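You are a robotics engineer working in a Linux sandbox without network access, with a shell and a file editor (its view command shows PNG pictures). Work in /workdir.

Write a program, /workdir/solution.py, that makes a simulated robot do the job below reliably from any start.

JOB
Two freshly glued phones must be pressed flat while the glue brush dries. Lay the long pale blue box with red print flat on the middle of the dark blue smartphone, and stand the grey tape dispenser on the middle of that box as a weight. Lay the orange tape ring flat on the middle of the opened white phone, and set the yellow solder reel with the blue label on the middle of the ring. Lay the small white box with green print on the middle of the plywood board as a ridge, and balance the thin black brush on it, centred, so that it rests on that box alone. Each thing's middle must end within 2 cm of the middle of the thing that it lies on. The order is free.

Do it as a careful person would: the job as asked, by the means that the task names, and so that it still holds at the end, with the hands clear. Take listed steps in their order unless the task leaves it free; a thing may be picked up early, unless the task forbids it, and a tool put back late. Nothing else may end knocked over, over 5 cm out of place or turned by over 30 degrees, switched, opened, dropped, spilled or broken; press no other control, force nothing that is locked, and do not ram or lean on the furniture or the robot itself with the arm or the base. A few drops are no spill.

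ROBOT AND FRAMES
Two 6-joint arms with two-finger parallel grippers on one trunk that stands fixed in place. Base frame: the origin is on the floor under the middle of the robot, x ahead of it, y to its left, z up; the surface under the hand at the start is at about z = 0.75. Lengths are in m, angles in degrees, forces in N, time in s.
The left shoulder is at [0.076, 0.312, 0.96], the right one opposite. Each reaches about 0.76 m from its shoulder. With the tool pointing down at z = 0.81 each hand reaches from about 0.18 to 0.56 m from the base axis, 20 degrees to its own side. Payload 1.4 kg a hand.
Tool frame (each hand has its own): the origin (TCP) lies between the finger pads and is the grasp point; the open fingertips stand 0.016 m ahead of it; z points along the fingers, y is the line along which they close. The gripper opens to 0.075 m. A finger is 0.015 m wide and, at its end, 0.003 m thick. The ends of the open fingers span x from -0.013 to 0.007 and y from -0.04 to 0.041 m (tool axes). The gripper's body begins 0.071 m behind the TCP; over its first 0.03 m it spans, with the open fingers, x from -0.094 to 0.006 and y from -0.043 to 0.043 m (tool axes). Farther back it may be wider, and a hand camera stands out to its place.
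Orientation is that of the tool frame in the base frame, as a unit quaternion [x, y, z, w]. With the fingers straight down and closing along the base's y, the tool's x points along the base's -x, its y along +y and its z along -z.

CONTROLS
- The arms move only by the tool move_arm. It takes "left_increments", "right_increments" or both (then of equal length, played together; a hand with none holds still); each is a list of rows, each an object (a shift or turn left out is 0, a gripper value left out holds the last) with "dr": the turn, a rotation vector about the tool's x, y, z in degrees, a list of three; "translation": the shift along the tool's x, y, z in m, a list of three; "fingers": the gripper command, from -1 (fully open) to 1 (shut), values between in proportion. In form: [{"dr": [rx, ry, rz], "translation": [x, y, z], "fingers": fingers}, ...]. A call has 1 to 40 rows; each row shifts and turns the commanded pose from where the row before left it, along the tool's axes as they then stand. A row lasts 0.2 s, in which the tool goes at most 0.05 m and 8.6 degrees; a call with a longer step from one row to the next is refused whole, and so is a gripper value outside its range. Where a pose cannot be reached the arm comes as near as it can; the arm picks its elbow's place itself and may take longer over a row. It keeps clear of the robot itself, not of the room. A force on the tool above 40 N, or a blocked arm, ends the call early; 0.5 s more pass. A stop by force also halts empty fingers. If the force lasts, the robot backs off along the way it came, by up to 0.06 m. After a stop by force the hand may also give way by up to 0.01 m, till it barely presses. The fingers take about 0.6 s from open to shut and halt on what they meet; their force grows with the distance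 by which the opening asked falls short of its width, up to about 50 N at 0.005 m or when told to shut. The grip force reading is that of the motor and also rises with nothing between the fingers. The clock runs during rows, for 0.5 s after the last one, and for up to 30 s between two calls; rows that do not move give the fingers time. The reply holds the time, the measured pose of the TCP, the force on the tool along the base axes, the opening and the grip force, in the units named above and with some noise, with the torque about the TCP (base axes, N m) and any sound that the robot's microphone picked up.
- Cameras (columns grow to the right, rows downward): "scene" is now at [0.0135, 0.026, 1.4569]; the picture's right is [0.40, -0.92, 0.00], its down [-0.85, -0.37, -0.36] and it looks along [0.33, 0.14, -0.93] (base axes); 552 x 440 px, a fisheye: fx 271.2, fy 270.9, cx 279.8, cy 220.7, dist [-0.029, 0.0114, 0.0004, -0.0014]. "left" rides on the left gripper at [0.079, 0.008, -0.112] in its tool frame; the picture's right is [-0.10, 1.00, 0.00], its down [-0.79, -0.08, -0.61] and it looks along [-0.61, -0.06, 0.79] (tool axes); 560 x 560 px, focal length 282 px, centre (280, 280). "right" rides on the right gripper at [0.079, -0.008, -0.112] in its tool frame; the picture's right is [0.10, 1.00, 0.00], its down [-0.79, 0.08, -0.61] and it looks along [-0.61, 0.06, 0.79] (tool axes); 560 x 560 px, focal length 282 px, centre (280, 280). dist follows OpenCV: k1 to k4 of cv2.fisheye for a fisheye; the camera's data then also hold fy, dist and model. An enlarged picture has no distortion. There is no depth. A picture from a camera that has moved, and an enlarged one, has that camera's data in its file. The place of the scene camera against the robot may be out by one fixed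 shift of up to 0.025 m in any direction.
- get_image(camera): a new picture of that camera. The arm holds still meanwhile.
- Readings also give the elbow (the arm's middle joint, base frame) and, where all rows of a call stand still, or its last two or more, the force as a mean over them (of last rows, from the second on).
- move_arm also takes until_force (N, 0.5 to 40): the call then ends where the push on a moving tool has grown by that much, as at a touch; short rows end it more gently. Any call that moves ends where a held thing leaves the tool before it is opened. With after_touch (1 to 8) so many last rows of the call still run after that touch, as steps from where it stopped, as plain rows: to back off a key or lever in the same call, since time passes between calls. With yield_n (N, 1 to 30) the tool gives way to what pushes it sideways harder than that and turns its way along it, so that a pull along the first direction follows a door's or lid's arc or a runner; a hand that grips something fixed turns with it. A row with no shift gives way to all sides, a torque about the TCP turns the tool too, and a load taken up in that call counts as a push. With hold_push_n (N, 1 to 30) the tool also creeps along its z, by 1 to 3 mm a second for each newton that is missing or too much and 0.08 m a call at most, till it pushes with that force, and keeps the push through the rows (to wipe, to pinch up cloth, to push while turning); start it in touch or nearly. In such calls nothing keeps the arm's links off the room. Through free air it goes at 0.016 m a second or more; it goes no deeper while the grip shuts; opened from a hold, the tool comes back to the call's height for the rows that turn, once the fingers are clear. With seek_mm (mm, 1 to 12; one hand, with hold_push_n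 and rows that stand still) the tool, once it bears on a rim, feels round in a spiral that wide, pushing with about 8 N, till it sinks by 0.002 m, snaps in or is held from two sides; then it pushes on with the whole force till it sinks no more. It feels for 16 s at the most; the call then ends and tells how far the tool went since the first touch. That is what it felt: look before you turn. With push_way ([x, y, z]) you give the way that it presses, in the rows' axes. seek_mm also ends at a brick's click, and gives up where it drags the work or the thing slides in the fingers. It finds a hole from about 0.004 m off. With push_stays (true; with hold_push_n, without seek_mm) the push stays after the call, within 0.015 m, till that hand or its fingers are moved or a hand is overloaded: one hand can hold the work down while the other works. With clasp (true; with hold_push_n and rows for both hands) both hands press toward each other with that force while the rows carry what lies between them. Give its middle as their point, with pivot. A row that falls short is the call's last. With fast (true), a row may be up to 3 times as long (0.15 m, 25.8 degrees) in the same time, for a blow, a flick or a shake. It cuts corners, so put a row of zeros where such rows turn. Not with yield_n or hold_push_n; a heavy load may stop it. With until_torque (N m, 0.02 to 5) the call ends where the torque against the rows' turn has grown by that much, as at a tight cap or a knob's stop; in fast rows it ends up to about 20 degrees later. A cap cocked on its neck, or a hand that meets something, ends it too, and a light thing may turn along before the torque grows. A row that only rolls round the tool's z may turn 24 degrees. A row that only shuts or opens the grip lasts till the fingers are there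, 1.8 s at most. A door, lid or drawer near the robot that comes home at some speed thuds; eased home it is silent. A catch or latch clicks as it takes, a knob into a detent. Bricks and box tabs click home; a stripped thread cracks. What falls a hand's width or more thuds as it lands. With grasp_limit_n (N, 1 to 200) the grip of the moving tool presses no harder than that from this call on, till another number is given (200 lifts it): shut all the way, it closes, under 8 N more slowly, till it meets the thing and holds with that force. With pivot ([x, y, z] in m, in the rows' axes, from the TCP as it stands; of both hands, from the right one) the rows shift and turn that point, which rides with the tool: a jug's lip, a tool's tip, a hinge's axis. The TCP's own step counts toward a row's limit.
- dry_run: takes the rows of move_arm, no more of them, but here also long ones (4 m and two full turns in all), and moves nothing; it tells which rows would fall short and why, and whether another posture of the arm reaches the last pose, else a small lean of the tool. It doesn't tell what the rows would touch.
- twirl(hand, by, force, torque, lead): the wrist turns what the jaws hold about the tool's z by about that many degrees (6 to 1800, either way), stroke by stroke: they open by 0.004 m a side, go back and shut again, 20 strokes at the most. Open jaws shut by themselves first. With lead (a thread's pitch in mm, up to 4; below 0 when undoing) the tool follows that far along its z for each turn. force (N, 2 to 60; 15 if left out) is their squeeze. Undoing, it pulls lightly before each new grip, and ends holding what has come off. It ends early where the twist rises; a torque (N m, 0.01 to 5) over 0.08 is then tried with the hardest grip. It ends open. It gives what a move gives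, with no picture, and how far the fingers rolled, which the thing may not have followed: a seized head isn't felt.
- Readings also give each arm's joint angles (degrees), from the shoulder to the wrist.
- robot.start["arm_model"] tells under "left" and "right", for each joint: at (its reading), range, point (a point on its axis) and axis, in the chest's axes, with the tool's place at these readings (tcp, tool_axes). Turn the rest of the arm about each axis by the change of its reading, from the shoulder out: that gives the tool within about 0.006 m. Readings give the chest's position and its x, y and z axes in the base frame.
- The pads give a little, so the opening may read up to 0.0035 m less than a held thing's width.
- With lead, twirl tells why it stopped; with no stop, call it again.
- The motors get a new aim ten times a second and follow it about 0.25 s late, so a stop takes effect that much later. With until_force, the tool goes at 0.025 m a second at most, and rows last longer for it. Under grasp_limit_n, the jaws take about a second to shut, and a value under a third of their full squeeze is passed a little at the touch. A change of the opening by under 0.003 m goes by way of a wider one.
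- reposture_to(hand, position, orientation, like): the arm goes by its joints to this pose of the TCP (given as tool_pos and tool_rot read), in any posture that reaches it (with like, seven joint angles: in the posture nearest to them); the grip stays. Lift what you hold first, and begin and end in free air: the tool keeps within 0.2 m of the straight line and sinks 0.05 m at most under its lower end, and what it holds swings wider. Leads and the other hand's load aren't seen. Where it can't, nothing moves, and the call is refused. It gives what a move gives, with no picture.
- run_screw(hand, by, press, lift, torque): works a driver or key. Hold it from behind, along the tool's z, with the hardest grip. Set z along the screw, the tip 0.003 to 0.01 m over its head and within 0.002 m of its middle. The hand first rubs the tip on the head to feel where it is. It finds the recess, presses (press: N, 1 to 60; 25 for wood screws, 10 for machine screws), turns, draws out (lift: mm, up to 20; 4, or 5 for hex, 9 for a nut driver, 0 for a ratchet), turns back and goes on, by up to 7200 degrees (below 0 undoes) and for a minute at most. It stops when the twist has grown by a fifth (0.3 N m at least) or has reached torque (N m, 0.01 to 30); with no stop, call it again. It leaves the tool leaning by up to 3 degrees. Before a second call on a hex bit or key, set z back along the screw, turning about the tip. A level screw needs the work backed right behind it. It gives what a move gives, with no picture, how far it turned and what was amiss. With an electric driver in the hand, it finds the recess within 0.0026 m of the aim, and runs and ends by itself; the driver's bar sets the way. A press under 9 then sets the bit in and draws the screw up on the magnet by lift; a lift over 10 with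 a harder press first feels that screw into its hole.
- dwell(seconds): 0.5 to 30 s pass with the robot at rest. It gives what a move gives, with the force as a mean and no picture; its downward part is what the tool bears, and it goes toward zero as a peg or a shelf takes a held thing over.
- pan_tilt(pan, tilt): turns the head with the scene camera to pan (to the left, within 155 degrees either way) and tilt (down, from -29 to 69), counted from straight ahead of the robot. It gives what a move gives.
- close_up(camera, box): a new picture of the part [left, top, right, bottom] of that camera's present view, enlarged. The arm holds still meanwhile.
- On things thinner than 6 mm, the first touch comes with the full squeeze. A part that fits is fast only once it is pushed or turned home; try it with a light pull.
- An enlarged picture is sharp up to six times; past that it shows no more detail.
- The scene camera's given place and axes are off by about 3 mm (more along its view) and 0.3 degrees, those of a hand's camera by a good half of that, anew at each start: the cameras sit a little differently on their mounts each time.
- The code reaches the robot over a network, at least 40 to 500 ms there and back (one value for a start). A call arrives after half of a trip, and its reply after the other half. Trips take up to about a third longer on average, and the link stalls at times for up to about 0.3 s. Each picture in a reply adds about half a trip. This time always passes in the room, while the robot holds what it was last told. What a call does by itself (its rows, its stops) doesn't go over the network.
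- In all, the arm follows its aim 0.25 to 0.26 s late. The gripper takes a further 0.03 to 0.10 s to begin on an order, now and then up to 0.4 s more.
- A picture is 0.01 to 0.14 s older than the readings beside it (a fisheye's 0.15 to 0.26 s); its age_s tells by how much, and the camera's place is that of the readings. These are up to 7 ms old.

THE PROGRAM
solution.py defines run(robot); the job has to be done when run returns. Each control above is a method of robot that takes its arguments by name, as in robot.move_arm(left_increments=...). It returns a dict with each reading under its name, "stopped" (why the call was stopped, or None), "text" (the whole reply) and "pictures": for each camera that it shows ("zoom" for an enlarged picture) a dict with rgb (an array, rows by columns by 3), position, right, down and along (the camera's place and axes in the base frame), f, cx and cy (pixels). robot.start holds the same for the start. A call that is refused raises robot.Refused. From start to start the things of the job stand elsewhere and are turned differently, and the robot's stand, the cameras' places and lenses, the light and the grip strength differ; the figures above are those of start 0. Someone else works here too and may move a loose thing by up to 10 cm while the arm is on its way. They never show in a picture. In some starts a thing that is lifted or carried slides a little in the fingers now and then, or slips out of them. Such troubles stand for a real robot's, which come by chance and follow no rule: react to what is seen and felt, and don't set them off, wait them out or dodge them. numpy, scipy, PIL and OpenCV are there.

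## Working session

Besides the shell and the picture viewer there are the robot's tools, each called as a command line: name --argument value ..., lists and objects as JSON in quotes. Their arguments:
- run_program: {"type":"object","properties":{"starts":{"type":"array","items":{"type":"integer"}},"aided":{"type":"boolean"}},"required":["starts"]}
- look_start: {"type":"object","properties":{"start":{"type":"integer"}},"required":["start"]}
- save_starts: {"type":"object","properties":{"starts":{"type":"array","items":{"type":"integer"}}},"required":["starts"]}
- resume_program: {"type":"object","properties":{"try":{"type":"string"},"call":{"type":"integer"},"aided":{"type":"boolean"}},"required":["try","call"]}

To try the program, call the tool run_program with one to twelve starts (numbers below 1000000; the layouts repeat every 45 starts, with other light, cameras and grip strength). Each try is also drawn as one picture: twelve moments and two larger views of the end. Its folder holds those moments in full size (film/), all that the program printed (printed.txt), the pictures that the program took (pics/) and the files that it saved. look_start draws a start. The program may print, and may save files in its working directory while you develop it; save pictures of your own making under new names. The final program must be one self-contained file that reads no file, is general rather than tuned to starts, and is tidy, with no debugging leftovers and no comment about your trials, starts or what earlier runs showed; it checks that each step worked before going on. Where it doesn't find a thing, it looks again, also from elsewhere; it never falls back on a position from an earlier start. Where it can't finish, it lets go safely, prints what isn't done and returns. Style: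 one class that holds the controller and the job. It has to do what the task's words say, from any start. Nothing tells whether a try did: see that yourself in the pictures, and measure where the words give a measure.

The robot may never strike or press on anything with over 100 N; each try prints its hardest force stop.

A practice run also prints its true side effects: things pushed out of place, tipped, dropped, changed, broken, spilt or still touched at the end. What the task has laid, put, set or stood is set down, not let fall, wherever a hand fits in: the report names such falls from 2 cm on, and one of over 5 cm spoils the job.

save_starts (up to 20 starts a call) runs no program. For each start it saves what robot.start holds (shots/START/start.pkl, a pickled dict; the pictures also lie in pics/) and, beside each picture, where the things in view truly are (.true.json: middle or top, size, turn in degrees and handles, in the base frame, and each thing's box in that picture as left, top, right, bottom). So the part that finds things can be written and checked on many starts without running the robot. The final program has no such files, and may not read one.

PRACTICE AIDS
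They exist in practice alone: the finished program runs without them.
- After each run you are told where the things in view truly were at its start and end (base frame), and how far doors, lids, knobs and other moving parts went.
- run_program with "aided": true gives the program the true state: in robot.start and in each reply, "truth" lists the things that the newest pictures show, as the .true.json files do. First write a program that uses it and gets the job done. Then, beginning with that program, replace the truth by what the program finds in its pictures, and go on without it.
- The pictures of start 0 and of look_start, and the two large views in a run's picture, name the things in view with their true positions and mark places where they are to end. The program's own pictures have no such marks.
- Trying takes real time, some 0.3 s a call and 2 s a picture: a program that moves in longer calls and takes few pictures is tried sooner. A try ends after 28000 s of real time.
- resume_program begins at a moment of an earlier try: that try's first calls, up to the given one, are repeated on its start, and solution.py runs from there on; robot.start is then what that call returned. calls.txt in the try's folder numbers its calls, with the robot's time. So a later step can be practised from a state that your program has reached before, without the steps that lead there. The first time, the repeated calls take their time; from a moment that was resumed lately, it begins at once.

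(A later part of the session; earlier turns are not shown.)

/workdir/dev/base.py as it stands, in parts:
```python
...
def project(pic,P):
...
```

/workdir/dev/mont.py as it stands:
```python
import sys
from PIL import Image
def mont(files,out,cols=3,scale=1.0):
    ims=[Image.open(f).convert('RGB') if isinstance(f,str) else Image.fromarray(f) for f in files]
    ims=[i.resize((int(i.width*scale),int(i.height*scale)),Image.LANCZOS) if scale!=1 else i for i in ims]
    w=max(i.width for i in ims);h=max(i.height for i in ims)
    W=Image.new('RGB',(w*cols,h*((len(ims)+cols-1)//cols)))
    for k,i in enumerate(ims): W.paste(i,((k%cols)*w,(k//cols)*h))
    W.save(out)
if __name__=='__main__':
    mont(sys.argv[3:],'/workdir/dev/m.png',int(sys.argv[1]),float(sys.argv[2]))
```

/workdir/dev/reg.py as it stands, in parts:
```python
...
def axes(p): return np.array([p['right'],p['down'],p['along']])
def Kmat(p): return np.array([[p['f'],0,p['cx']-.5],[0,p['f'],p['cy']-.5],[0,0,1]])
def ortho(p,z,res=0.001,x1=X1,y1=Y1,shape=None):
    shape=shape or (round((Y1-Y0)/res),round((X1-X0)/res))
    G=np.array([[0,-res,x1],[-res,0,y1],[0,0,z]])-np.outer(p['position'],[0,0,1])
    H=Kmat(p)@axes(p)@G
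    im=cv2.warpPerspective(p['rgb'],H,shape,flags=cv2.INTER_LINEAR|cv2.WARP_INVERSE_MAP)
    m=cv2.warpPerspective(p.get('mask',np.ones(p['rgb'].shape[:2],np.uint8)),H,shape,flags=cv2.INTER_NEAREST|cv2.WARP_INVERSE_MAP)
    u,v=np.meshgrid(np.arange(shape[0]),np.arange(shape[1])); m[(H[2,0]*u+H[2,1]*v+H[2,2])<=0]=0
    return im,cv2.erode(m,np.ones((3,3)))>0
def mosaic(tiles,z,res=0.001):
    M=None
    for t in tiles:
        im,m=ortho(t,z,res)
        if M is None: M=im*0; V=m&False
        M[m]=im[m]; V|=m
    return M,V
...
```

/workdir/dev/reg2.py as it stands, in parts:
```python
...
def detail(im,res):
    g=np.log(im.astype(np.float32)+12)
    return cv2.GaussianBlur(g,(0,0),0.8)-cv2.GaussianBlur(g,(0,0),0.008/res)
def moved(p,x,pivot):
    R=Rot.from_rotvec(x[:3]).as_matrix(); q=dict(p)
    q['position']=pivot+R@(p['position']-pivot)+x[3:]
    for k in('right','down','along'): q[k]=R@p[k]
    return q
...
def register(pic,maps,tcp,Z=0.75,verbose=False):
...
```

View /workdir/dev/m.png

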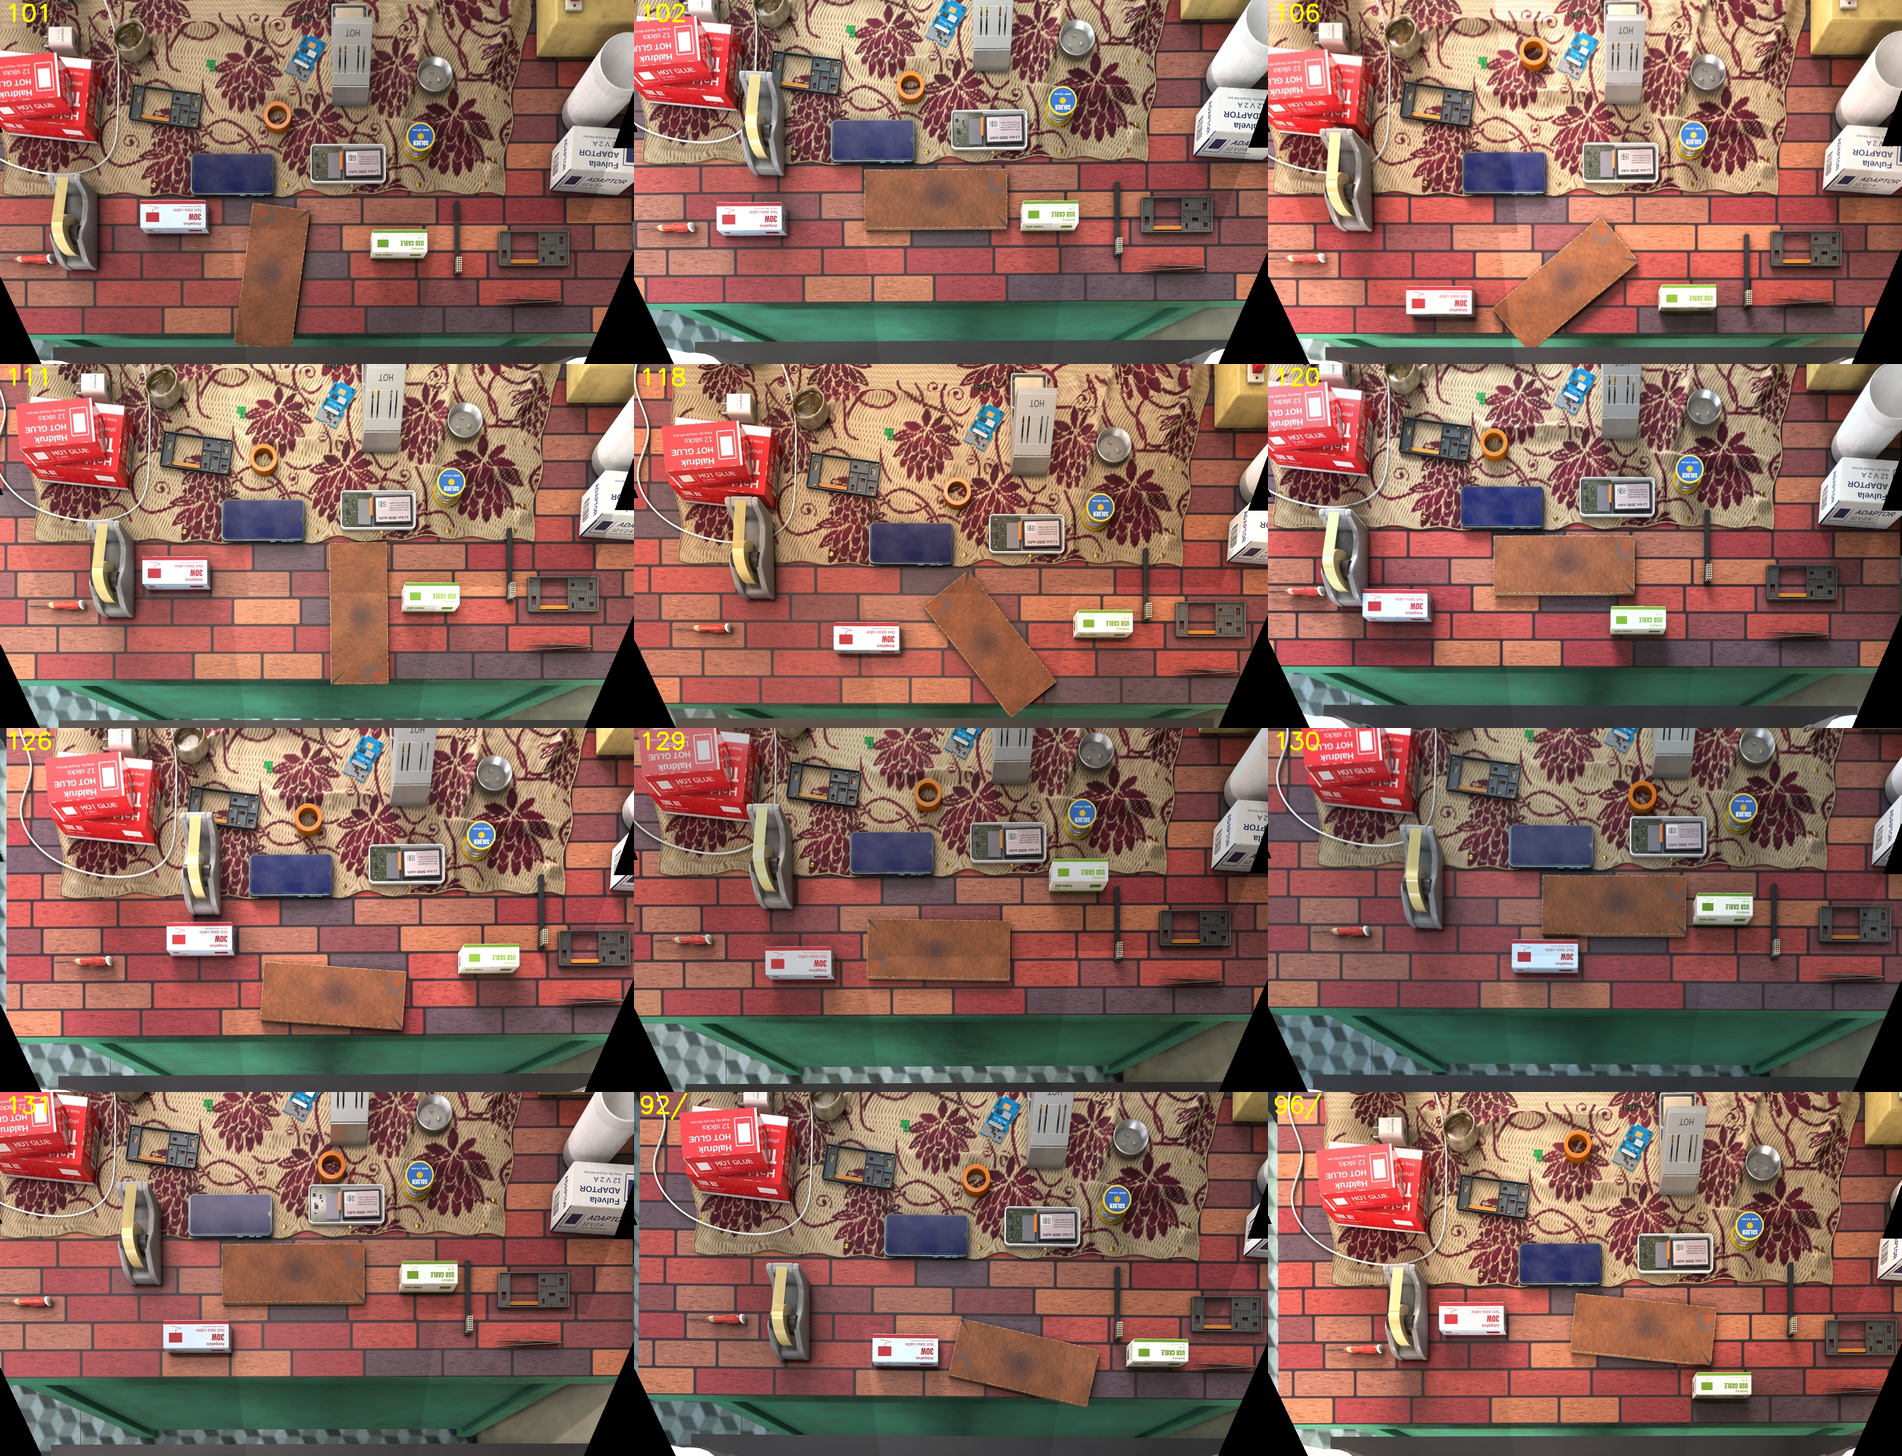

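View /workdir/dev/m2.png

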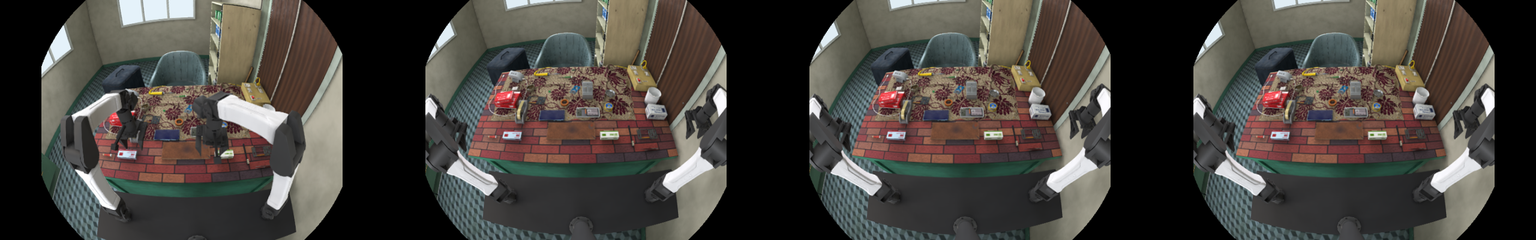

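```bash
cd /workdir; cat > dev/data.py <<'E'
from reg import *
from reg2 import moved
import glob
from scipy.optimize import least_squares
NAMES={'blue cable box':'blue box','blue smartphone':'smartphone','tape dispenser':'dispenser','heat tape roll':'ring','solder reel':'reel','opened white phone':'white phone','small white cable box':'white box','plywood work board':'board','black board brush':'brush'}
def corners(t):
    sz=np.array(t['size']); 
    if t['name']=='blue smartphone': sz=np.array([0.076,0.158,0.009])
    c=np.array([[i,j,k] for i in(-.5,.5) for j in(-.5,.5) for k in(-.5,.5)])*sz
    return c@Rot.from_euler('z',t['yaw'],degrees=True).as_matrix().T+t['centre']
def truecam(recs):
    obs=[]
    for r in recs:
        pic=r['pictures']['zoom']
        for t in r['truth']:
            if 'box' in t and t['name'] in ('blue cable box','small white cable box','plywood work board','blue smartphone','opened white phone','dark phone mid-frame','pale phone mid-frame','red glue box','red tool kit box'):
                b=np.array(t['box'])
                if b.min()>0 and b.max()<551: obs.append((pic,corners(t),b))
    def f(x):
        e=[]
        for pic,c,b in obs:
            uv=project(moved(pic,x,pic['position']),c); e+=list(np.r_[uv.min(0),uv.max(0)]-b)
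        return np.r_[e,x[:3]/0.01]
    o=least_squares(f,np.zeros(6),loss='soft_l1',x_scale=0.01)
    return o.x,np.abs(o.fun).mean()
def surveys():
    out=[]
    for f in sorted(glob.glob('/workdir/runs/00[78]_start*/log.pkl')):
        log=pickle.load(open(f,'rb'))
        recs=[r for t,r in log if t=='tile']
        T={t['name']:t for r in recs for t in r['truth']}
        out.append((f.split('/')[-2],recs,T,log))
    return out
if __name__=='__main__':
    pts={'blue box':[(0.0,0.0,0.012),(-0.01,0.015,.012)],}
    for name,recs,T,log in surveys():
        x,e=truecam(recs)
        print(name,np.degrees(x[:3]).round(2),(x[3:]*1000).round(1),round(e,2))
E
python3 dev/data.py
```

```text
007_start0 [0. 0. 0.] [0. 0. 0.] 0.0
007_start13 [0. 0. 0.] [0. 0. 0.] 0.0
007_start4 [0. 0. 0.] [0. 0. 0.] 0.0
007_start8 [0. 0. 0.] [0. 0. 0.] 0.0
008_start101 [0. 0. 0.] [0. 0. 0.] 0.0
008_start102 [0. 0. 0.] [0. 0. 0.] 0.0
008_start106 [0. 0. 0.] [0. 0. 0.] 0.0
008_start111 [0. 0. 0.] [0. 0. 0.] 0.0
008_start118 [0. 0. 0.] [0. 0. 0.] 0.0
008_start120 [0. 0. 0.] [0. 0. 0.] 0.0
008_start126 [0. 0. 0.] [0. 0. 0.] 0.0
008_start129 [0. 0. 0.] [0. 0. 0.] 0.0
008_start130 [0. 0. 0.] [0. 0. 0.] 0.0
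008_start131 [0. 0. 0.] [0. 0. 0.] 0.0
008_start92 [0. 0. 0.] [0. 0. 0.] 0.0
008_start96 [0. 0. 0.] [0. 0. 0.] 0.0
```

```bash
cd /workdir; python3 - <<'E'
import sys; sys.path.insert(0,'dev')
from data import *
name,recs,T,log=surveys()[0]
for r in recs[:3]:
    print([(t['name'],t.get('box')) for t in r['truth']])
for t,r in log:
    if t in('scene','hand'): print(t,[(t['name'][:8],t.get('box')) for t in r['truth']][:5]); 
    if t=='hand': break
E
```

```text
[('blue cable box', None), ('blue smartphone', None), ('tape dispenser', None), ('heat tape roll', None), ('opened white phone', None), ('solder reel', None), ('small white cable box', None), ('plywood work board', None), ('black board brush', None), ('steel tweezers', None), ('tweezers leg', None), ('red screwdriver', None), ('pale phone mid-frame', None), ('white adaptor box', None)]
[('blue cable box', None), ('blue smartphone', None), ('tape dispenser', None), ('heat tape roll', None), ('opened white phone', None), ('solder reel', None), ('small white cable box', None), ('plywood work board', None), ('black board brush', None), ('tweezers leg', None), ('red screwdriver', None), ('pale phone mid-frame', None), ('white adaptor box', None)]
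[('blue cable box', None), ('blue smartphone', None), ('tape dispenser', None), ('heat tape roll', None), ('opened white phone', None), ('solder reel', None), ('small white cable box', None), ('plywood work board', None), ('black board brush', None), ('tweezers leg', None), ('red screwdriver', None), ('pale phone mid-frame', None), ('white adaptor box', None)]
scene [('blue cab', None), ('blue sma', None), ('tape dis', None), ('heat tap', None), ('opened w', None)]
hand [('blue cab', None), ('blue sma', None), ('tape dis', None), ('heat tap', None), ('opened w', None)]
```

```bash
cd /workdir; cat > dev/col.py <<'E'
from data import *
from mont import mont
def nmosaic(tiles):
    M=None
    for t in [tiles[i] for i in (1,4,0,2,3,5)]:
        im,m=ortho(t,0.75); im=im.astype(np.float32)
        if M is None: M=im*0; V=m&False
        else: im*=M[m&V].mean(0)/im[m&V].mean(0)
        M[m&~V]=im[m&~V]; V|=m
    ref=M[100:600,150:1070].reshape(-1,3)
    mean=ref.mean(0)
    return M*np.array([140,97,85],np.float32)/mean,mean
def samp(M,eye,P):
    P=np.asarray(P,float); q=eye+(P-eye)*((eye[2]-.75)/(eye[2]-P[:,2]))[:,None]
    return M[((X1-q[:,0])*1000).round().astype(int),((Y1-q[:,1])*1000).round().astype(int)]
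if __name__=='__main__':
    rows={}; ims=[]
    for name,recs,T,log in surveys():
        tiles=[r['pictures']['zoom'] for r in recs]; M,mean=nmosaic(tiles); eye=tiles[0]['position']
        R,G,B=M.transpose(2,0,1)
        m=((R>1.5*G)&(G>2.2*B)&(R>130)).astype(np.float32)
        k=np.zeros((61,61),np.float32); cv2.circle(k,(30,30),22,1,8)
        _,_,_,(j,i)=cv2.minMaxLoc(cv2.filter2D(m,-1,k))
        q=np.array([X1-i/1000,Y1-j/1000,.75]); p=eye+(q-eye)*(1-.012/(eye[2]-.75))
        off=(p-T['heat tape roll']['centre'])*[1,1,0]
        def at(n,pts,dz):
            t=T[n]; c=np.array(t['centre'])+off; c[2]=t['foot_top_z'][1]+dz
            return np.median(samp(M,eye,c+np.c_[pts,np.zeros(len(pts))]),0)
        g=lambda a,b:np.mgrid[-a:a:9j,-b:b:9j].reshape(2,-1).T
        ring=lambda r:np.c_[np.cos(np.arange(30)),np.sin(np.arange(30))]*r
        for k,v in dict(mean=mean,bbox=at('blue cable box',g(.015,.04),0),wbox=at('small white cable box',g(.012,.04),0),phone=at('blue smartphone',g(.025,.06),0),ring=at('heat tape roll',ring(.022),0),board=at('plywood work board',ring(.04),0),
            ).items(): rows.setdefault(k,[]).append(v)
        t=T['tape dispenser']; c=np.array(t['centre'])+off; q=eye+(c-eye)*((eye[2]-.75)/(eye[2]-c[2])); i,j=int((X1-q[0])*1000),int((Y1-q[1])*1000)
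        ims.append(np.clip(M[i-110:i+110,j-70:j+70],0,255).astype(np.uint8))
        for n in ('black board brush','opened white phone'):
            t=T[n]; c=np.array(t['centre'])+off; q=eye+(c-eye)*((eye[2]-.75)/(eye[2]-c[2])); i,j=int((X1-q[0])*1000),int((Y1-q[1])*1000)
            im=np.clip(M[i-110:i+110,j-70:j+70] if 'brush' in n else np.rot90(M[i-70:i+70,j-110:j+110]),0,255).astype(np.uint8); ims.append(im)
    for k,v in rows.items():
        v=np.array(v); print(k,v.mean(0).round(),v.min(0).round(),v.max(0).round(),'ratios',(v/v.sum(1)[:,None]).min(0),(v/v.sum(1)[:,None]).max(0))
    mont(ims[0::3][:12]+ims[1::3][:12]+ims[2::3][:12],'dev/m.png',12,1.15)
E
python3 dev/col.py
```

```text
Traceback (most recent call last):
  File "/workdir/dev/col.py", line 31, in <module>
    for k,v in dict(mean=mean,bbox=at('blue cable box',g(.015,.04),0),wbox=at('small white cable box',g(.012,.04),0),phone=at('blue smartphone',g(.025,.06),0),ring=at('heat tape roll',ring(.022),0),board=at('plywood work board',ring(.04),0),
                                                                           ~~^^^^^^^^^^^^^^^^^^^^^^^^^^^^^^^^^^^^^^^
  File "/workdir/dev/col.py", line 28, in at
    return np.median(samp(M,eye,c+np.c_[pts,np.zeros(len(pts))]),0)
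                     ~~~~^^^^^^^^^^^^^^^^^^^^^^^^^^^^^^^^^^^^^^^
  File "/workdir/dev/col.py", line 15, in samp
    return M[((X1-q[:,0])*1000).round().astype(int),((Y1-q[:,1])*1000).round().astype(int)]
           ~^^^^^^^^^^^^^^^^^^^^^^^^^^^^^^^^^^^^^^^^^^^^^^^^^^^^^^^^^^^^^^^^^^^^^^^^^^^^^^^
IndexError: index 1439 is out of bounds for axis 1 with size 1220
```

View /workdir/dev/m.png

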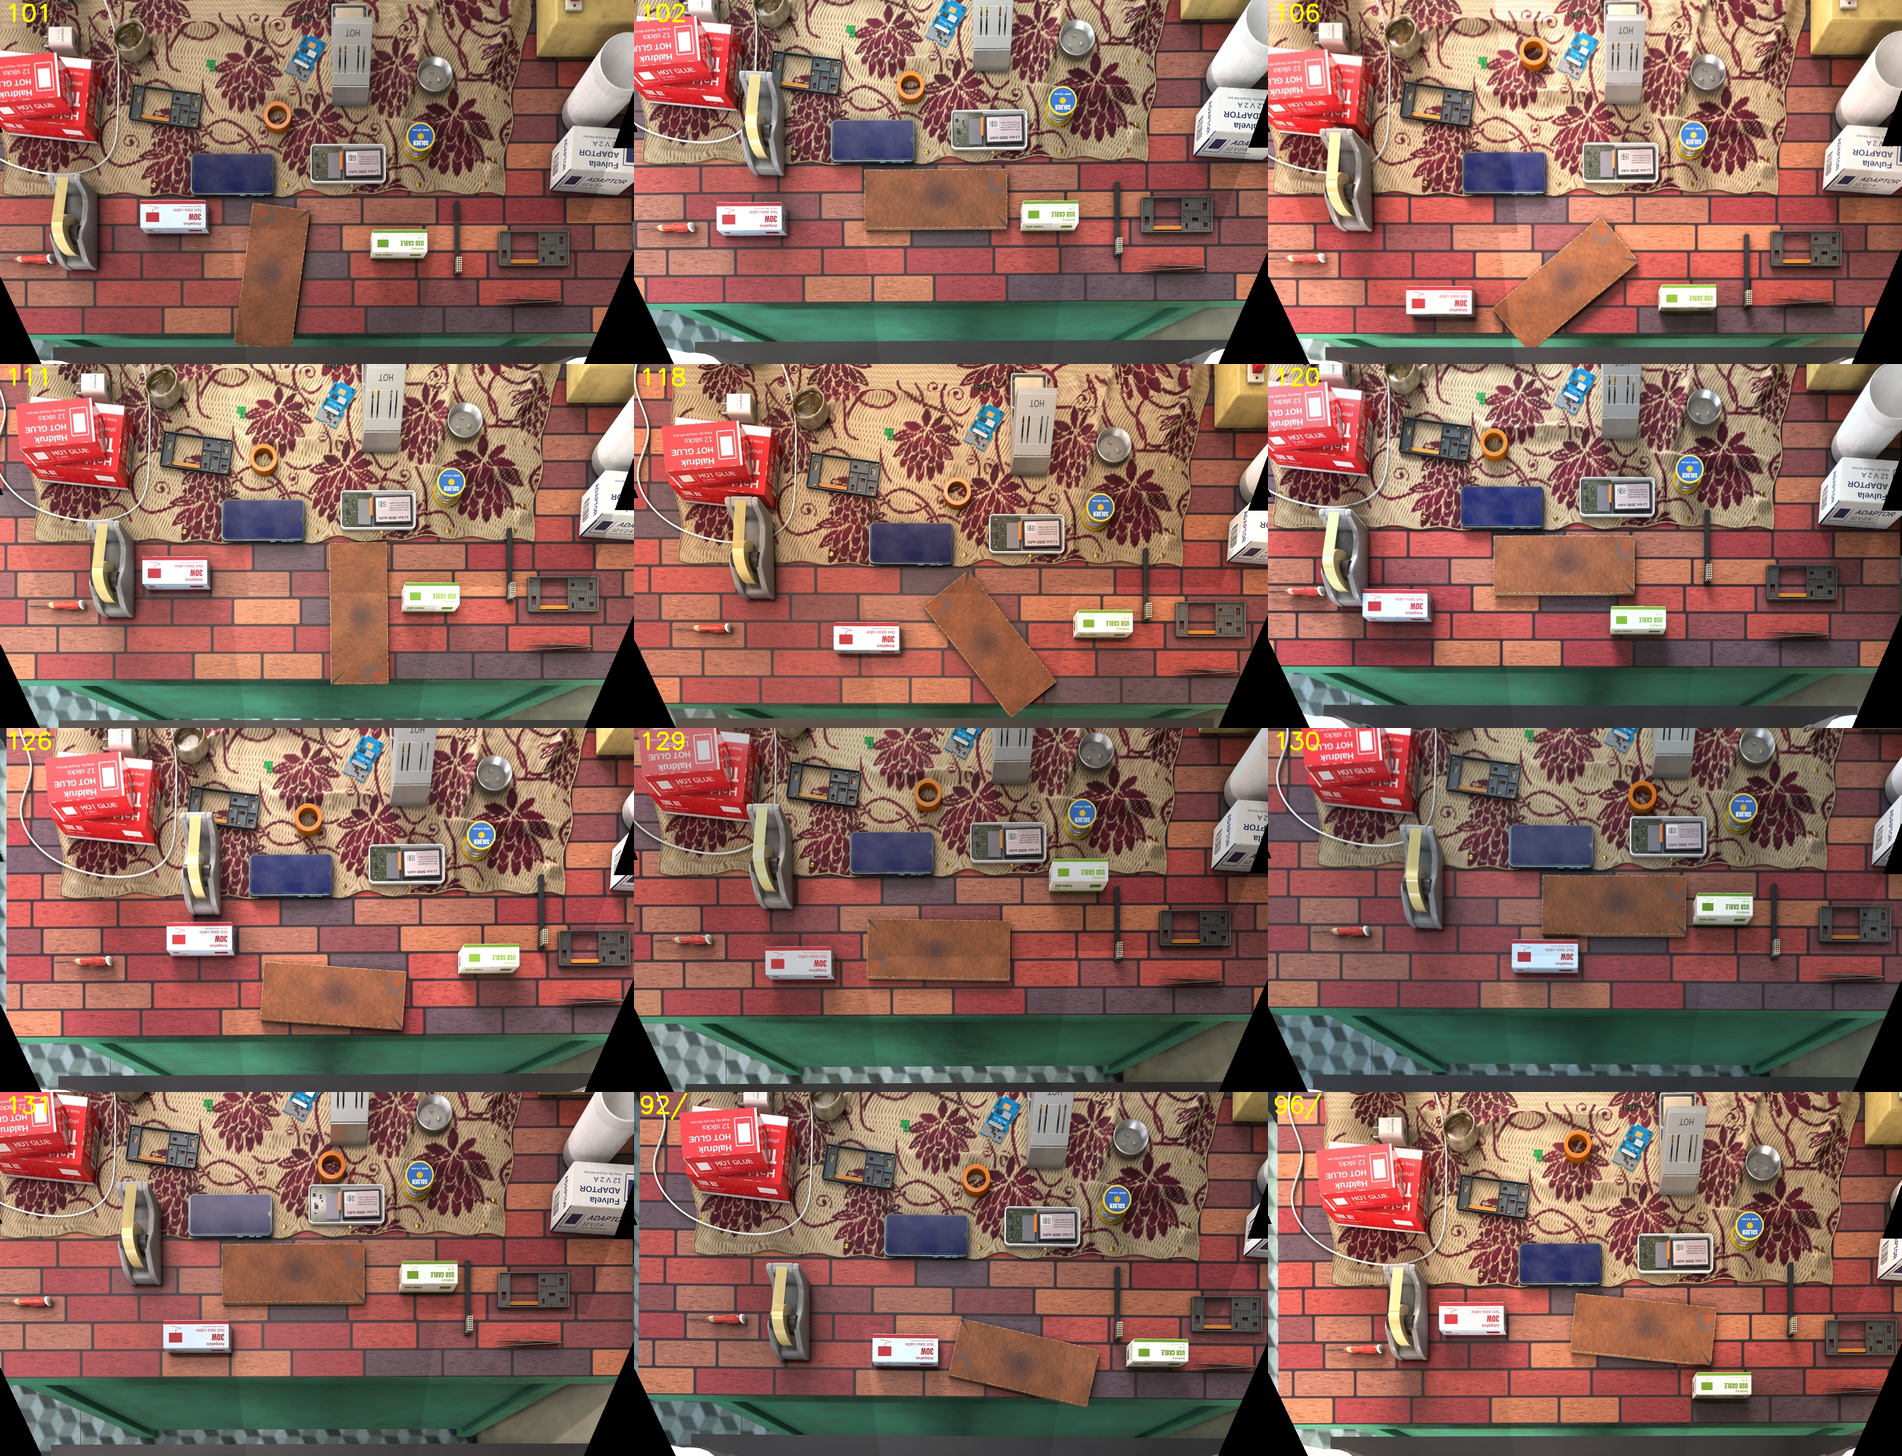

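```bash
cd /workdir; python3 - <<'E'
s=open('dev/col.py').read()
s=s.replace("m=((R>1.5*G)&(G>2.2*B)&(R>130)).astype(np.float32)","m=((G-B)/(G+B+10)).astype(np.float32); c=T['heat tape roll']['centre']; w=np.zeros_like(m); i,j=int((X1-c[0]-.012)*1000),int((Y1-c[1])*1000); w[i-60:i+60,j-60:j+60]=1; m*=w")
open('dev/col.py','w').write(s)
E
python3 dev/col.py
```

```text
mean [153. 111.  99.] [123.  90.  82.] [188. 136. 121.] ratios [0.404 0.298 0.257] [0.438 0.313 0.287]
bbox [228. 226. 224.] [207. 205. 192.] [258. 254. 259.] ratios [0.318 0.326 0.313] [0.355 0.342 0.343]
wbox [221. 212. 203.] [186. 172. 169.] [266. 255. 236.] ratios [0.331 0.327 0.31 ] [0.363 0.342 0.338]
phone [64. 63. 97.] [37. 39. 79.] [110. 103. 120.] ratios [0.24  0.252 0.361] [0.331 0.308 0.507]
ring [133.  63.  13.] [95. 43.  2.] [247. 120.  28.] ratios [0.549 0.295 0.012] [0.69  0.313 0.148]
board [138.  86.  63.] [121.  74.  55.] [157. 100.  74.] ratios [0.471 0.291 0.212] [0.496 0.304 0.225]
```

View /workdir/dev/m.png

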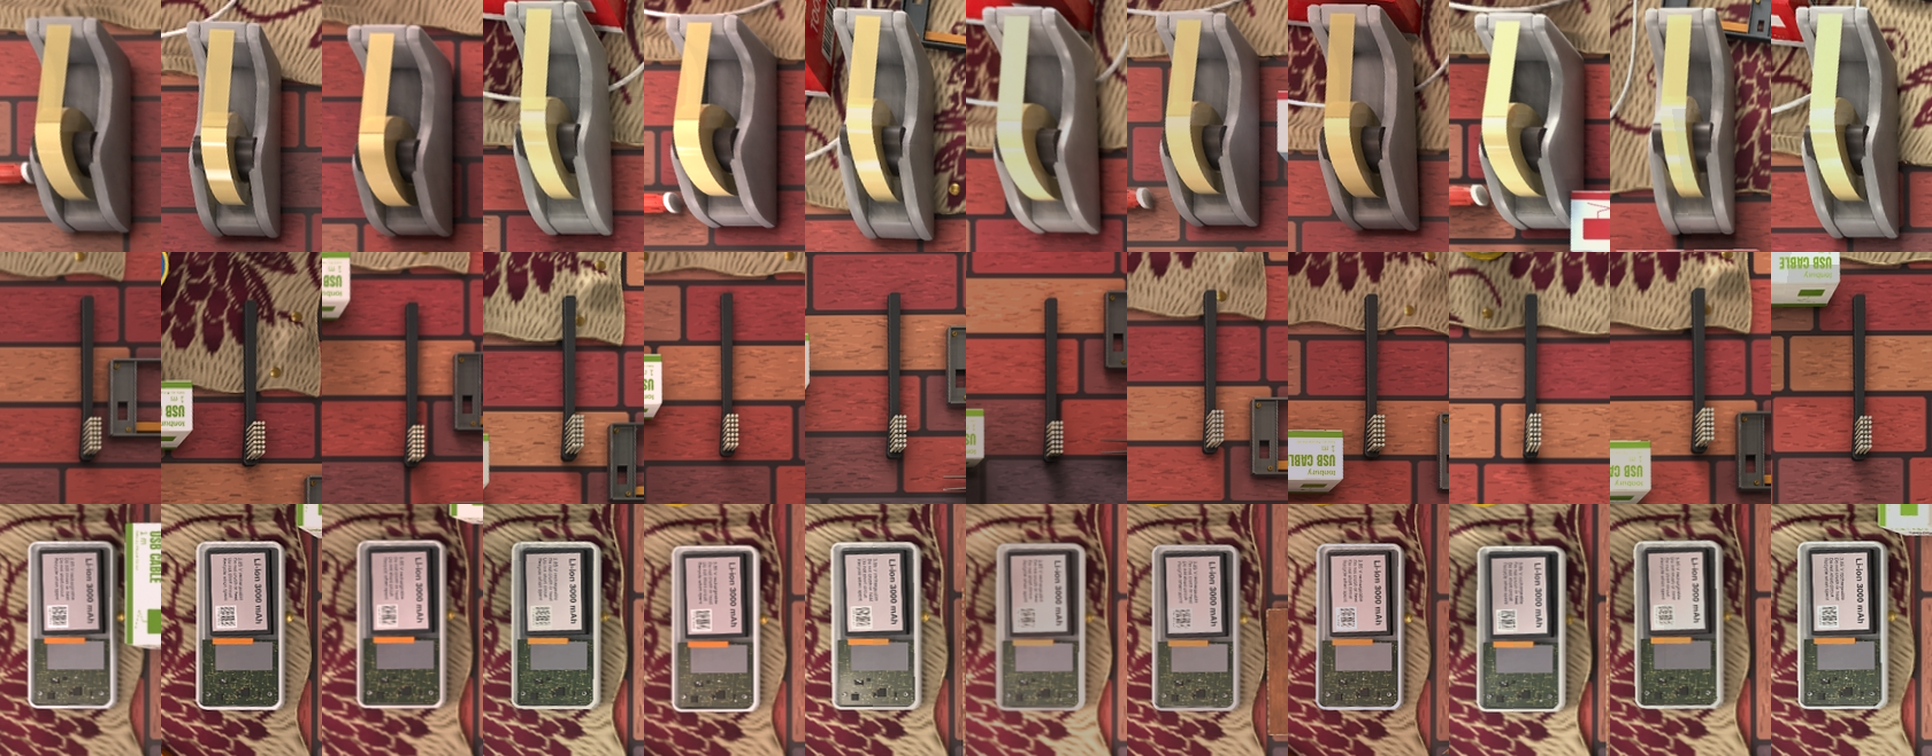

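```bash
cd /workdir; cat > dev/meas.py <<'E'
from data import *
from reg2 import register,detail,moved
from mont import mont
def plane(pic,O,U,V,a,b,k=4000):
    # picture of plane O+u U+v V, u in +-a (right), v in +-b (up)
    G=np.c_[np.array(U)/k,-np.array(V)/k,np.array(O)-a*np.array(U)+b*np.array(V)-pic['position']]
    im=cv2.warpPerspective(pic['rgb'],Kmat(pic)@axes(pic)@G,(int(2*a*k),int(2*b*k)),flags=cv2.INTER_CUBIC|cv2.WARP_INVERSE_MAP)
    ov=im.copy()
    for u in np.arange(-.2,.2,.01):
        c=(0,255,255) if abs(u)<1e-6 else (255,255,255)
        cv2.line(ov,(int((u+a)*k),0),(int((u+a)*k),9999),c,1); cv2.line(ov,(0,int((b-u)*k)),(9999,int((b-u)*k)),c,1)
    return cv2.addWeighted(im,.7,ov,.3,0)
if __name__=='__main__':
    name,recs,T,log=[s for s in surveys() if s[0]=='007_start4'][0]
    tiles=[r['pictures']['zoom'] for r in recs]; maps={}
    for res in(.001,.002):
        M,V=mosaic(tiles,0.75,res); maps[res]=(detail(M,res),V)
    H=[]
    for t,r in log:
        if 'left_tool_pos' in r: st=r
        if t=='hand':
            h=list(r['pictures'])[0]; p=np.array(st[h+'_tool_pos'])
            H.append((moved(r['pictures'][h],register(r['pictures'][h],maps,p)[0],p),r['pictures'][h],p,Rot.from_quat(st[h+'_tool_rot']).as_matrix()))
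    def C(n,z): 
        c=np.array(T[n]['centre']); c=c+[0.002,-0.008,0]+0.016*(c-[0.04,0,0])*[1,1,0]; c[2]=z; return c
    ims=[]
    X,Y,Z=np.eye(3)
    ims.append(plane(H[3][0],C('blue cable box',.774),Y,-X,.08,.045))
    ims.append(plane(H[8][0],C('small white cable box',.78),Y,-X,.08,.045))
    ims.append(plane(H[7][0],C('black board brush',.756),X,Y,.08,.045))
    ims.append(plane(H[2][0],C('tape dispenser',.785)+[0,.029,0],X,Z,.08,.045))
    ims.append(plane(H[2][0],C('tape dispenser',.785)+[0,.009,0],X,Z,.08,.045))
    ims.append(plane(H[0][0],C('tape dispenser',.75),X,Y,.08,.045))
    ims.append(plane(H[10][0],C('opened white phone',.756),Y,-X,.08,.045))
    ims.append(plane(H[11][0],C('solder reel',.776),X,Y,.08,.045))
    ims.append(plane(H[5][0],C('heat tape roll',.762),X,Y,.08,.045))
    ims.append(plane(H[4][0],C('blue smartphone',.759),Y,-X,.08,.045))
    _,pic,p,R=H[4]
    ims.append(plane(pic,p-.0375*R[:,1]-.03*R[:,2]-.02*R[:,0],R[:,2],R[:,0],.08,.045))
    ims.append(plane(pic,p+.0375*R[:,1]-.03*R[:,2]-.02*R[:,0],R[:,2],R[:,0],.08,.045))
    mont(ims,'dev/m.png',3)
E
python3 dev/meas.py
```

```text
(no output)
```

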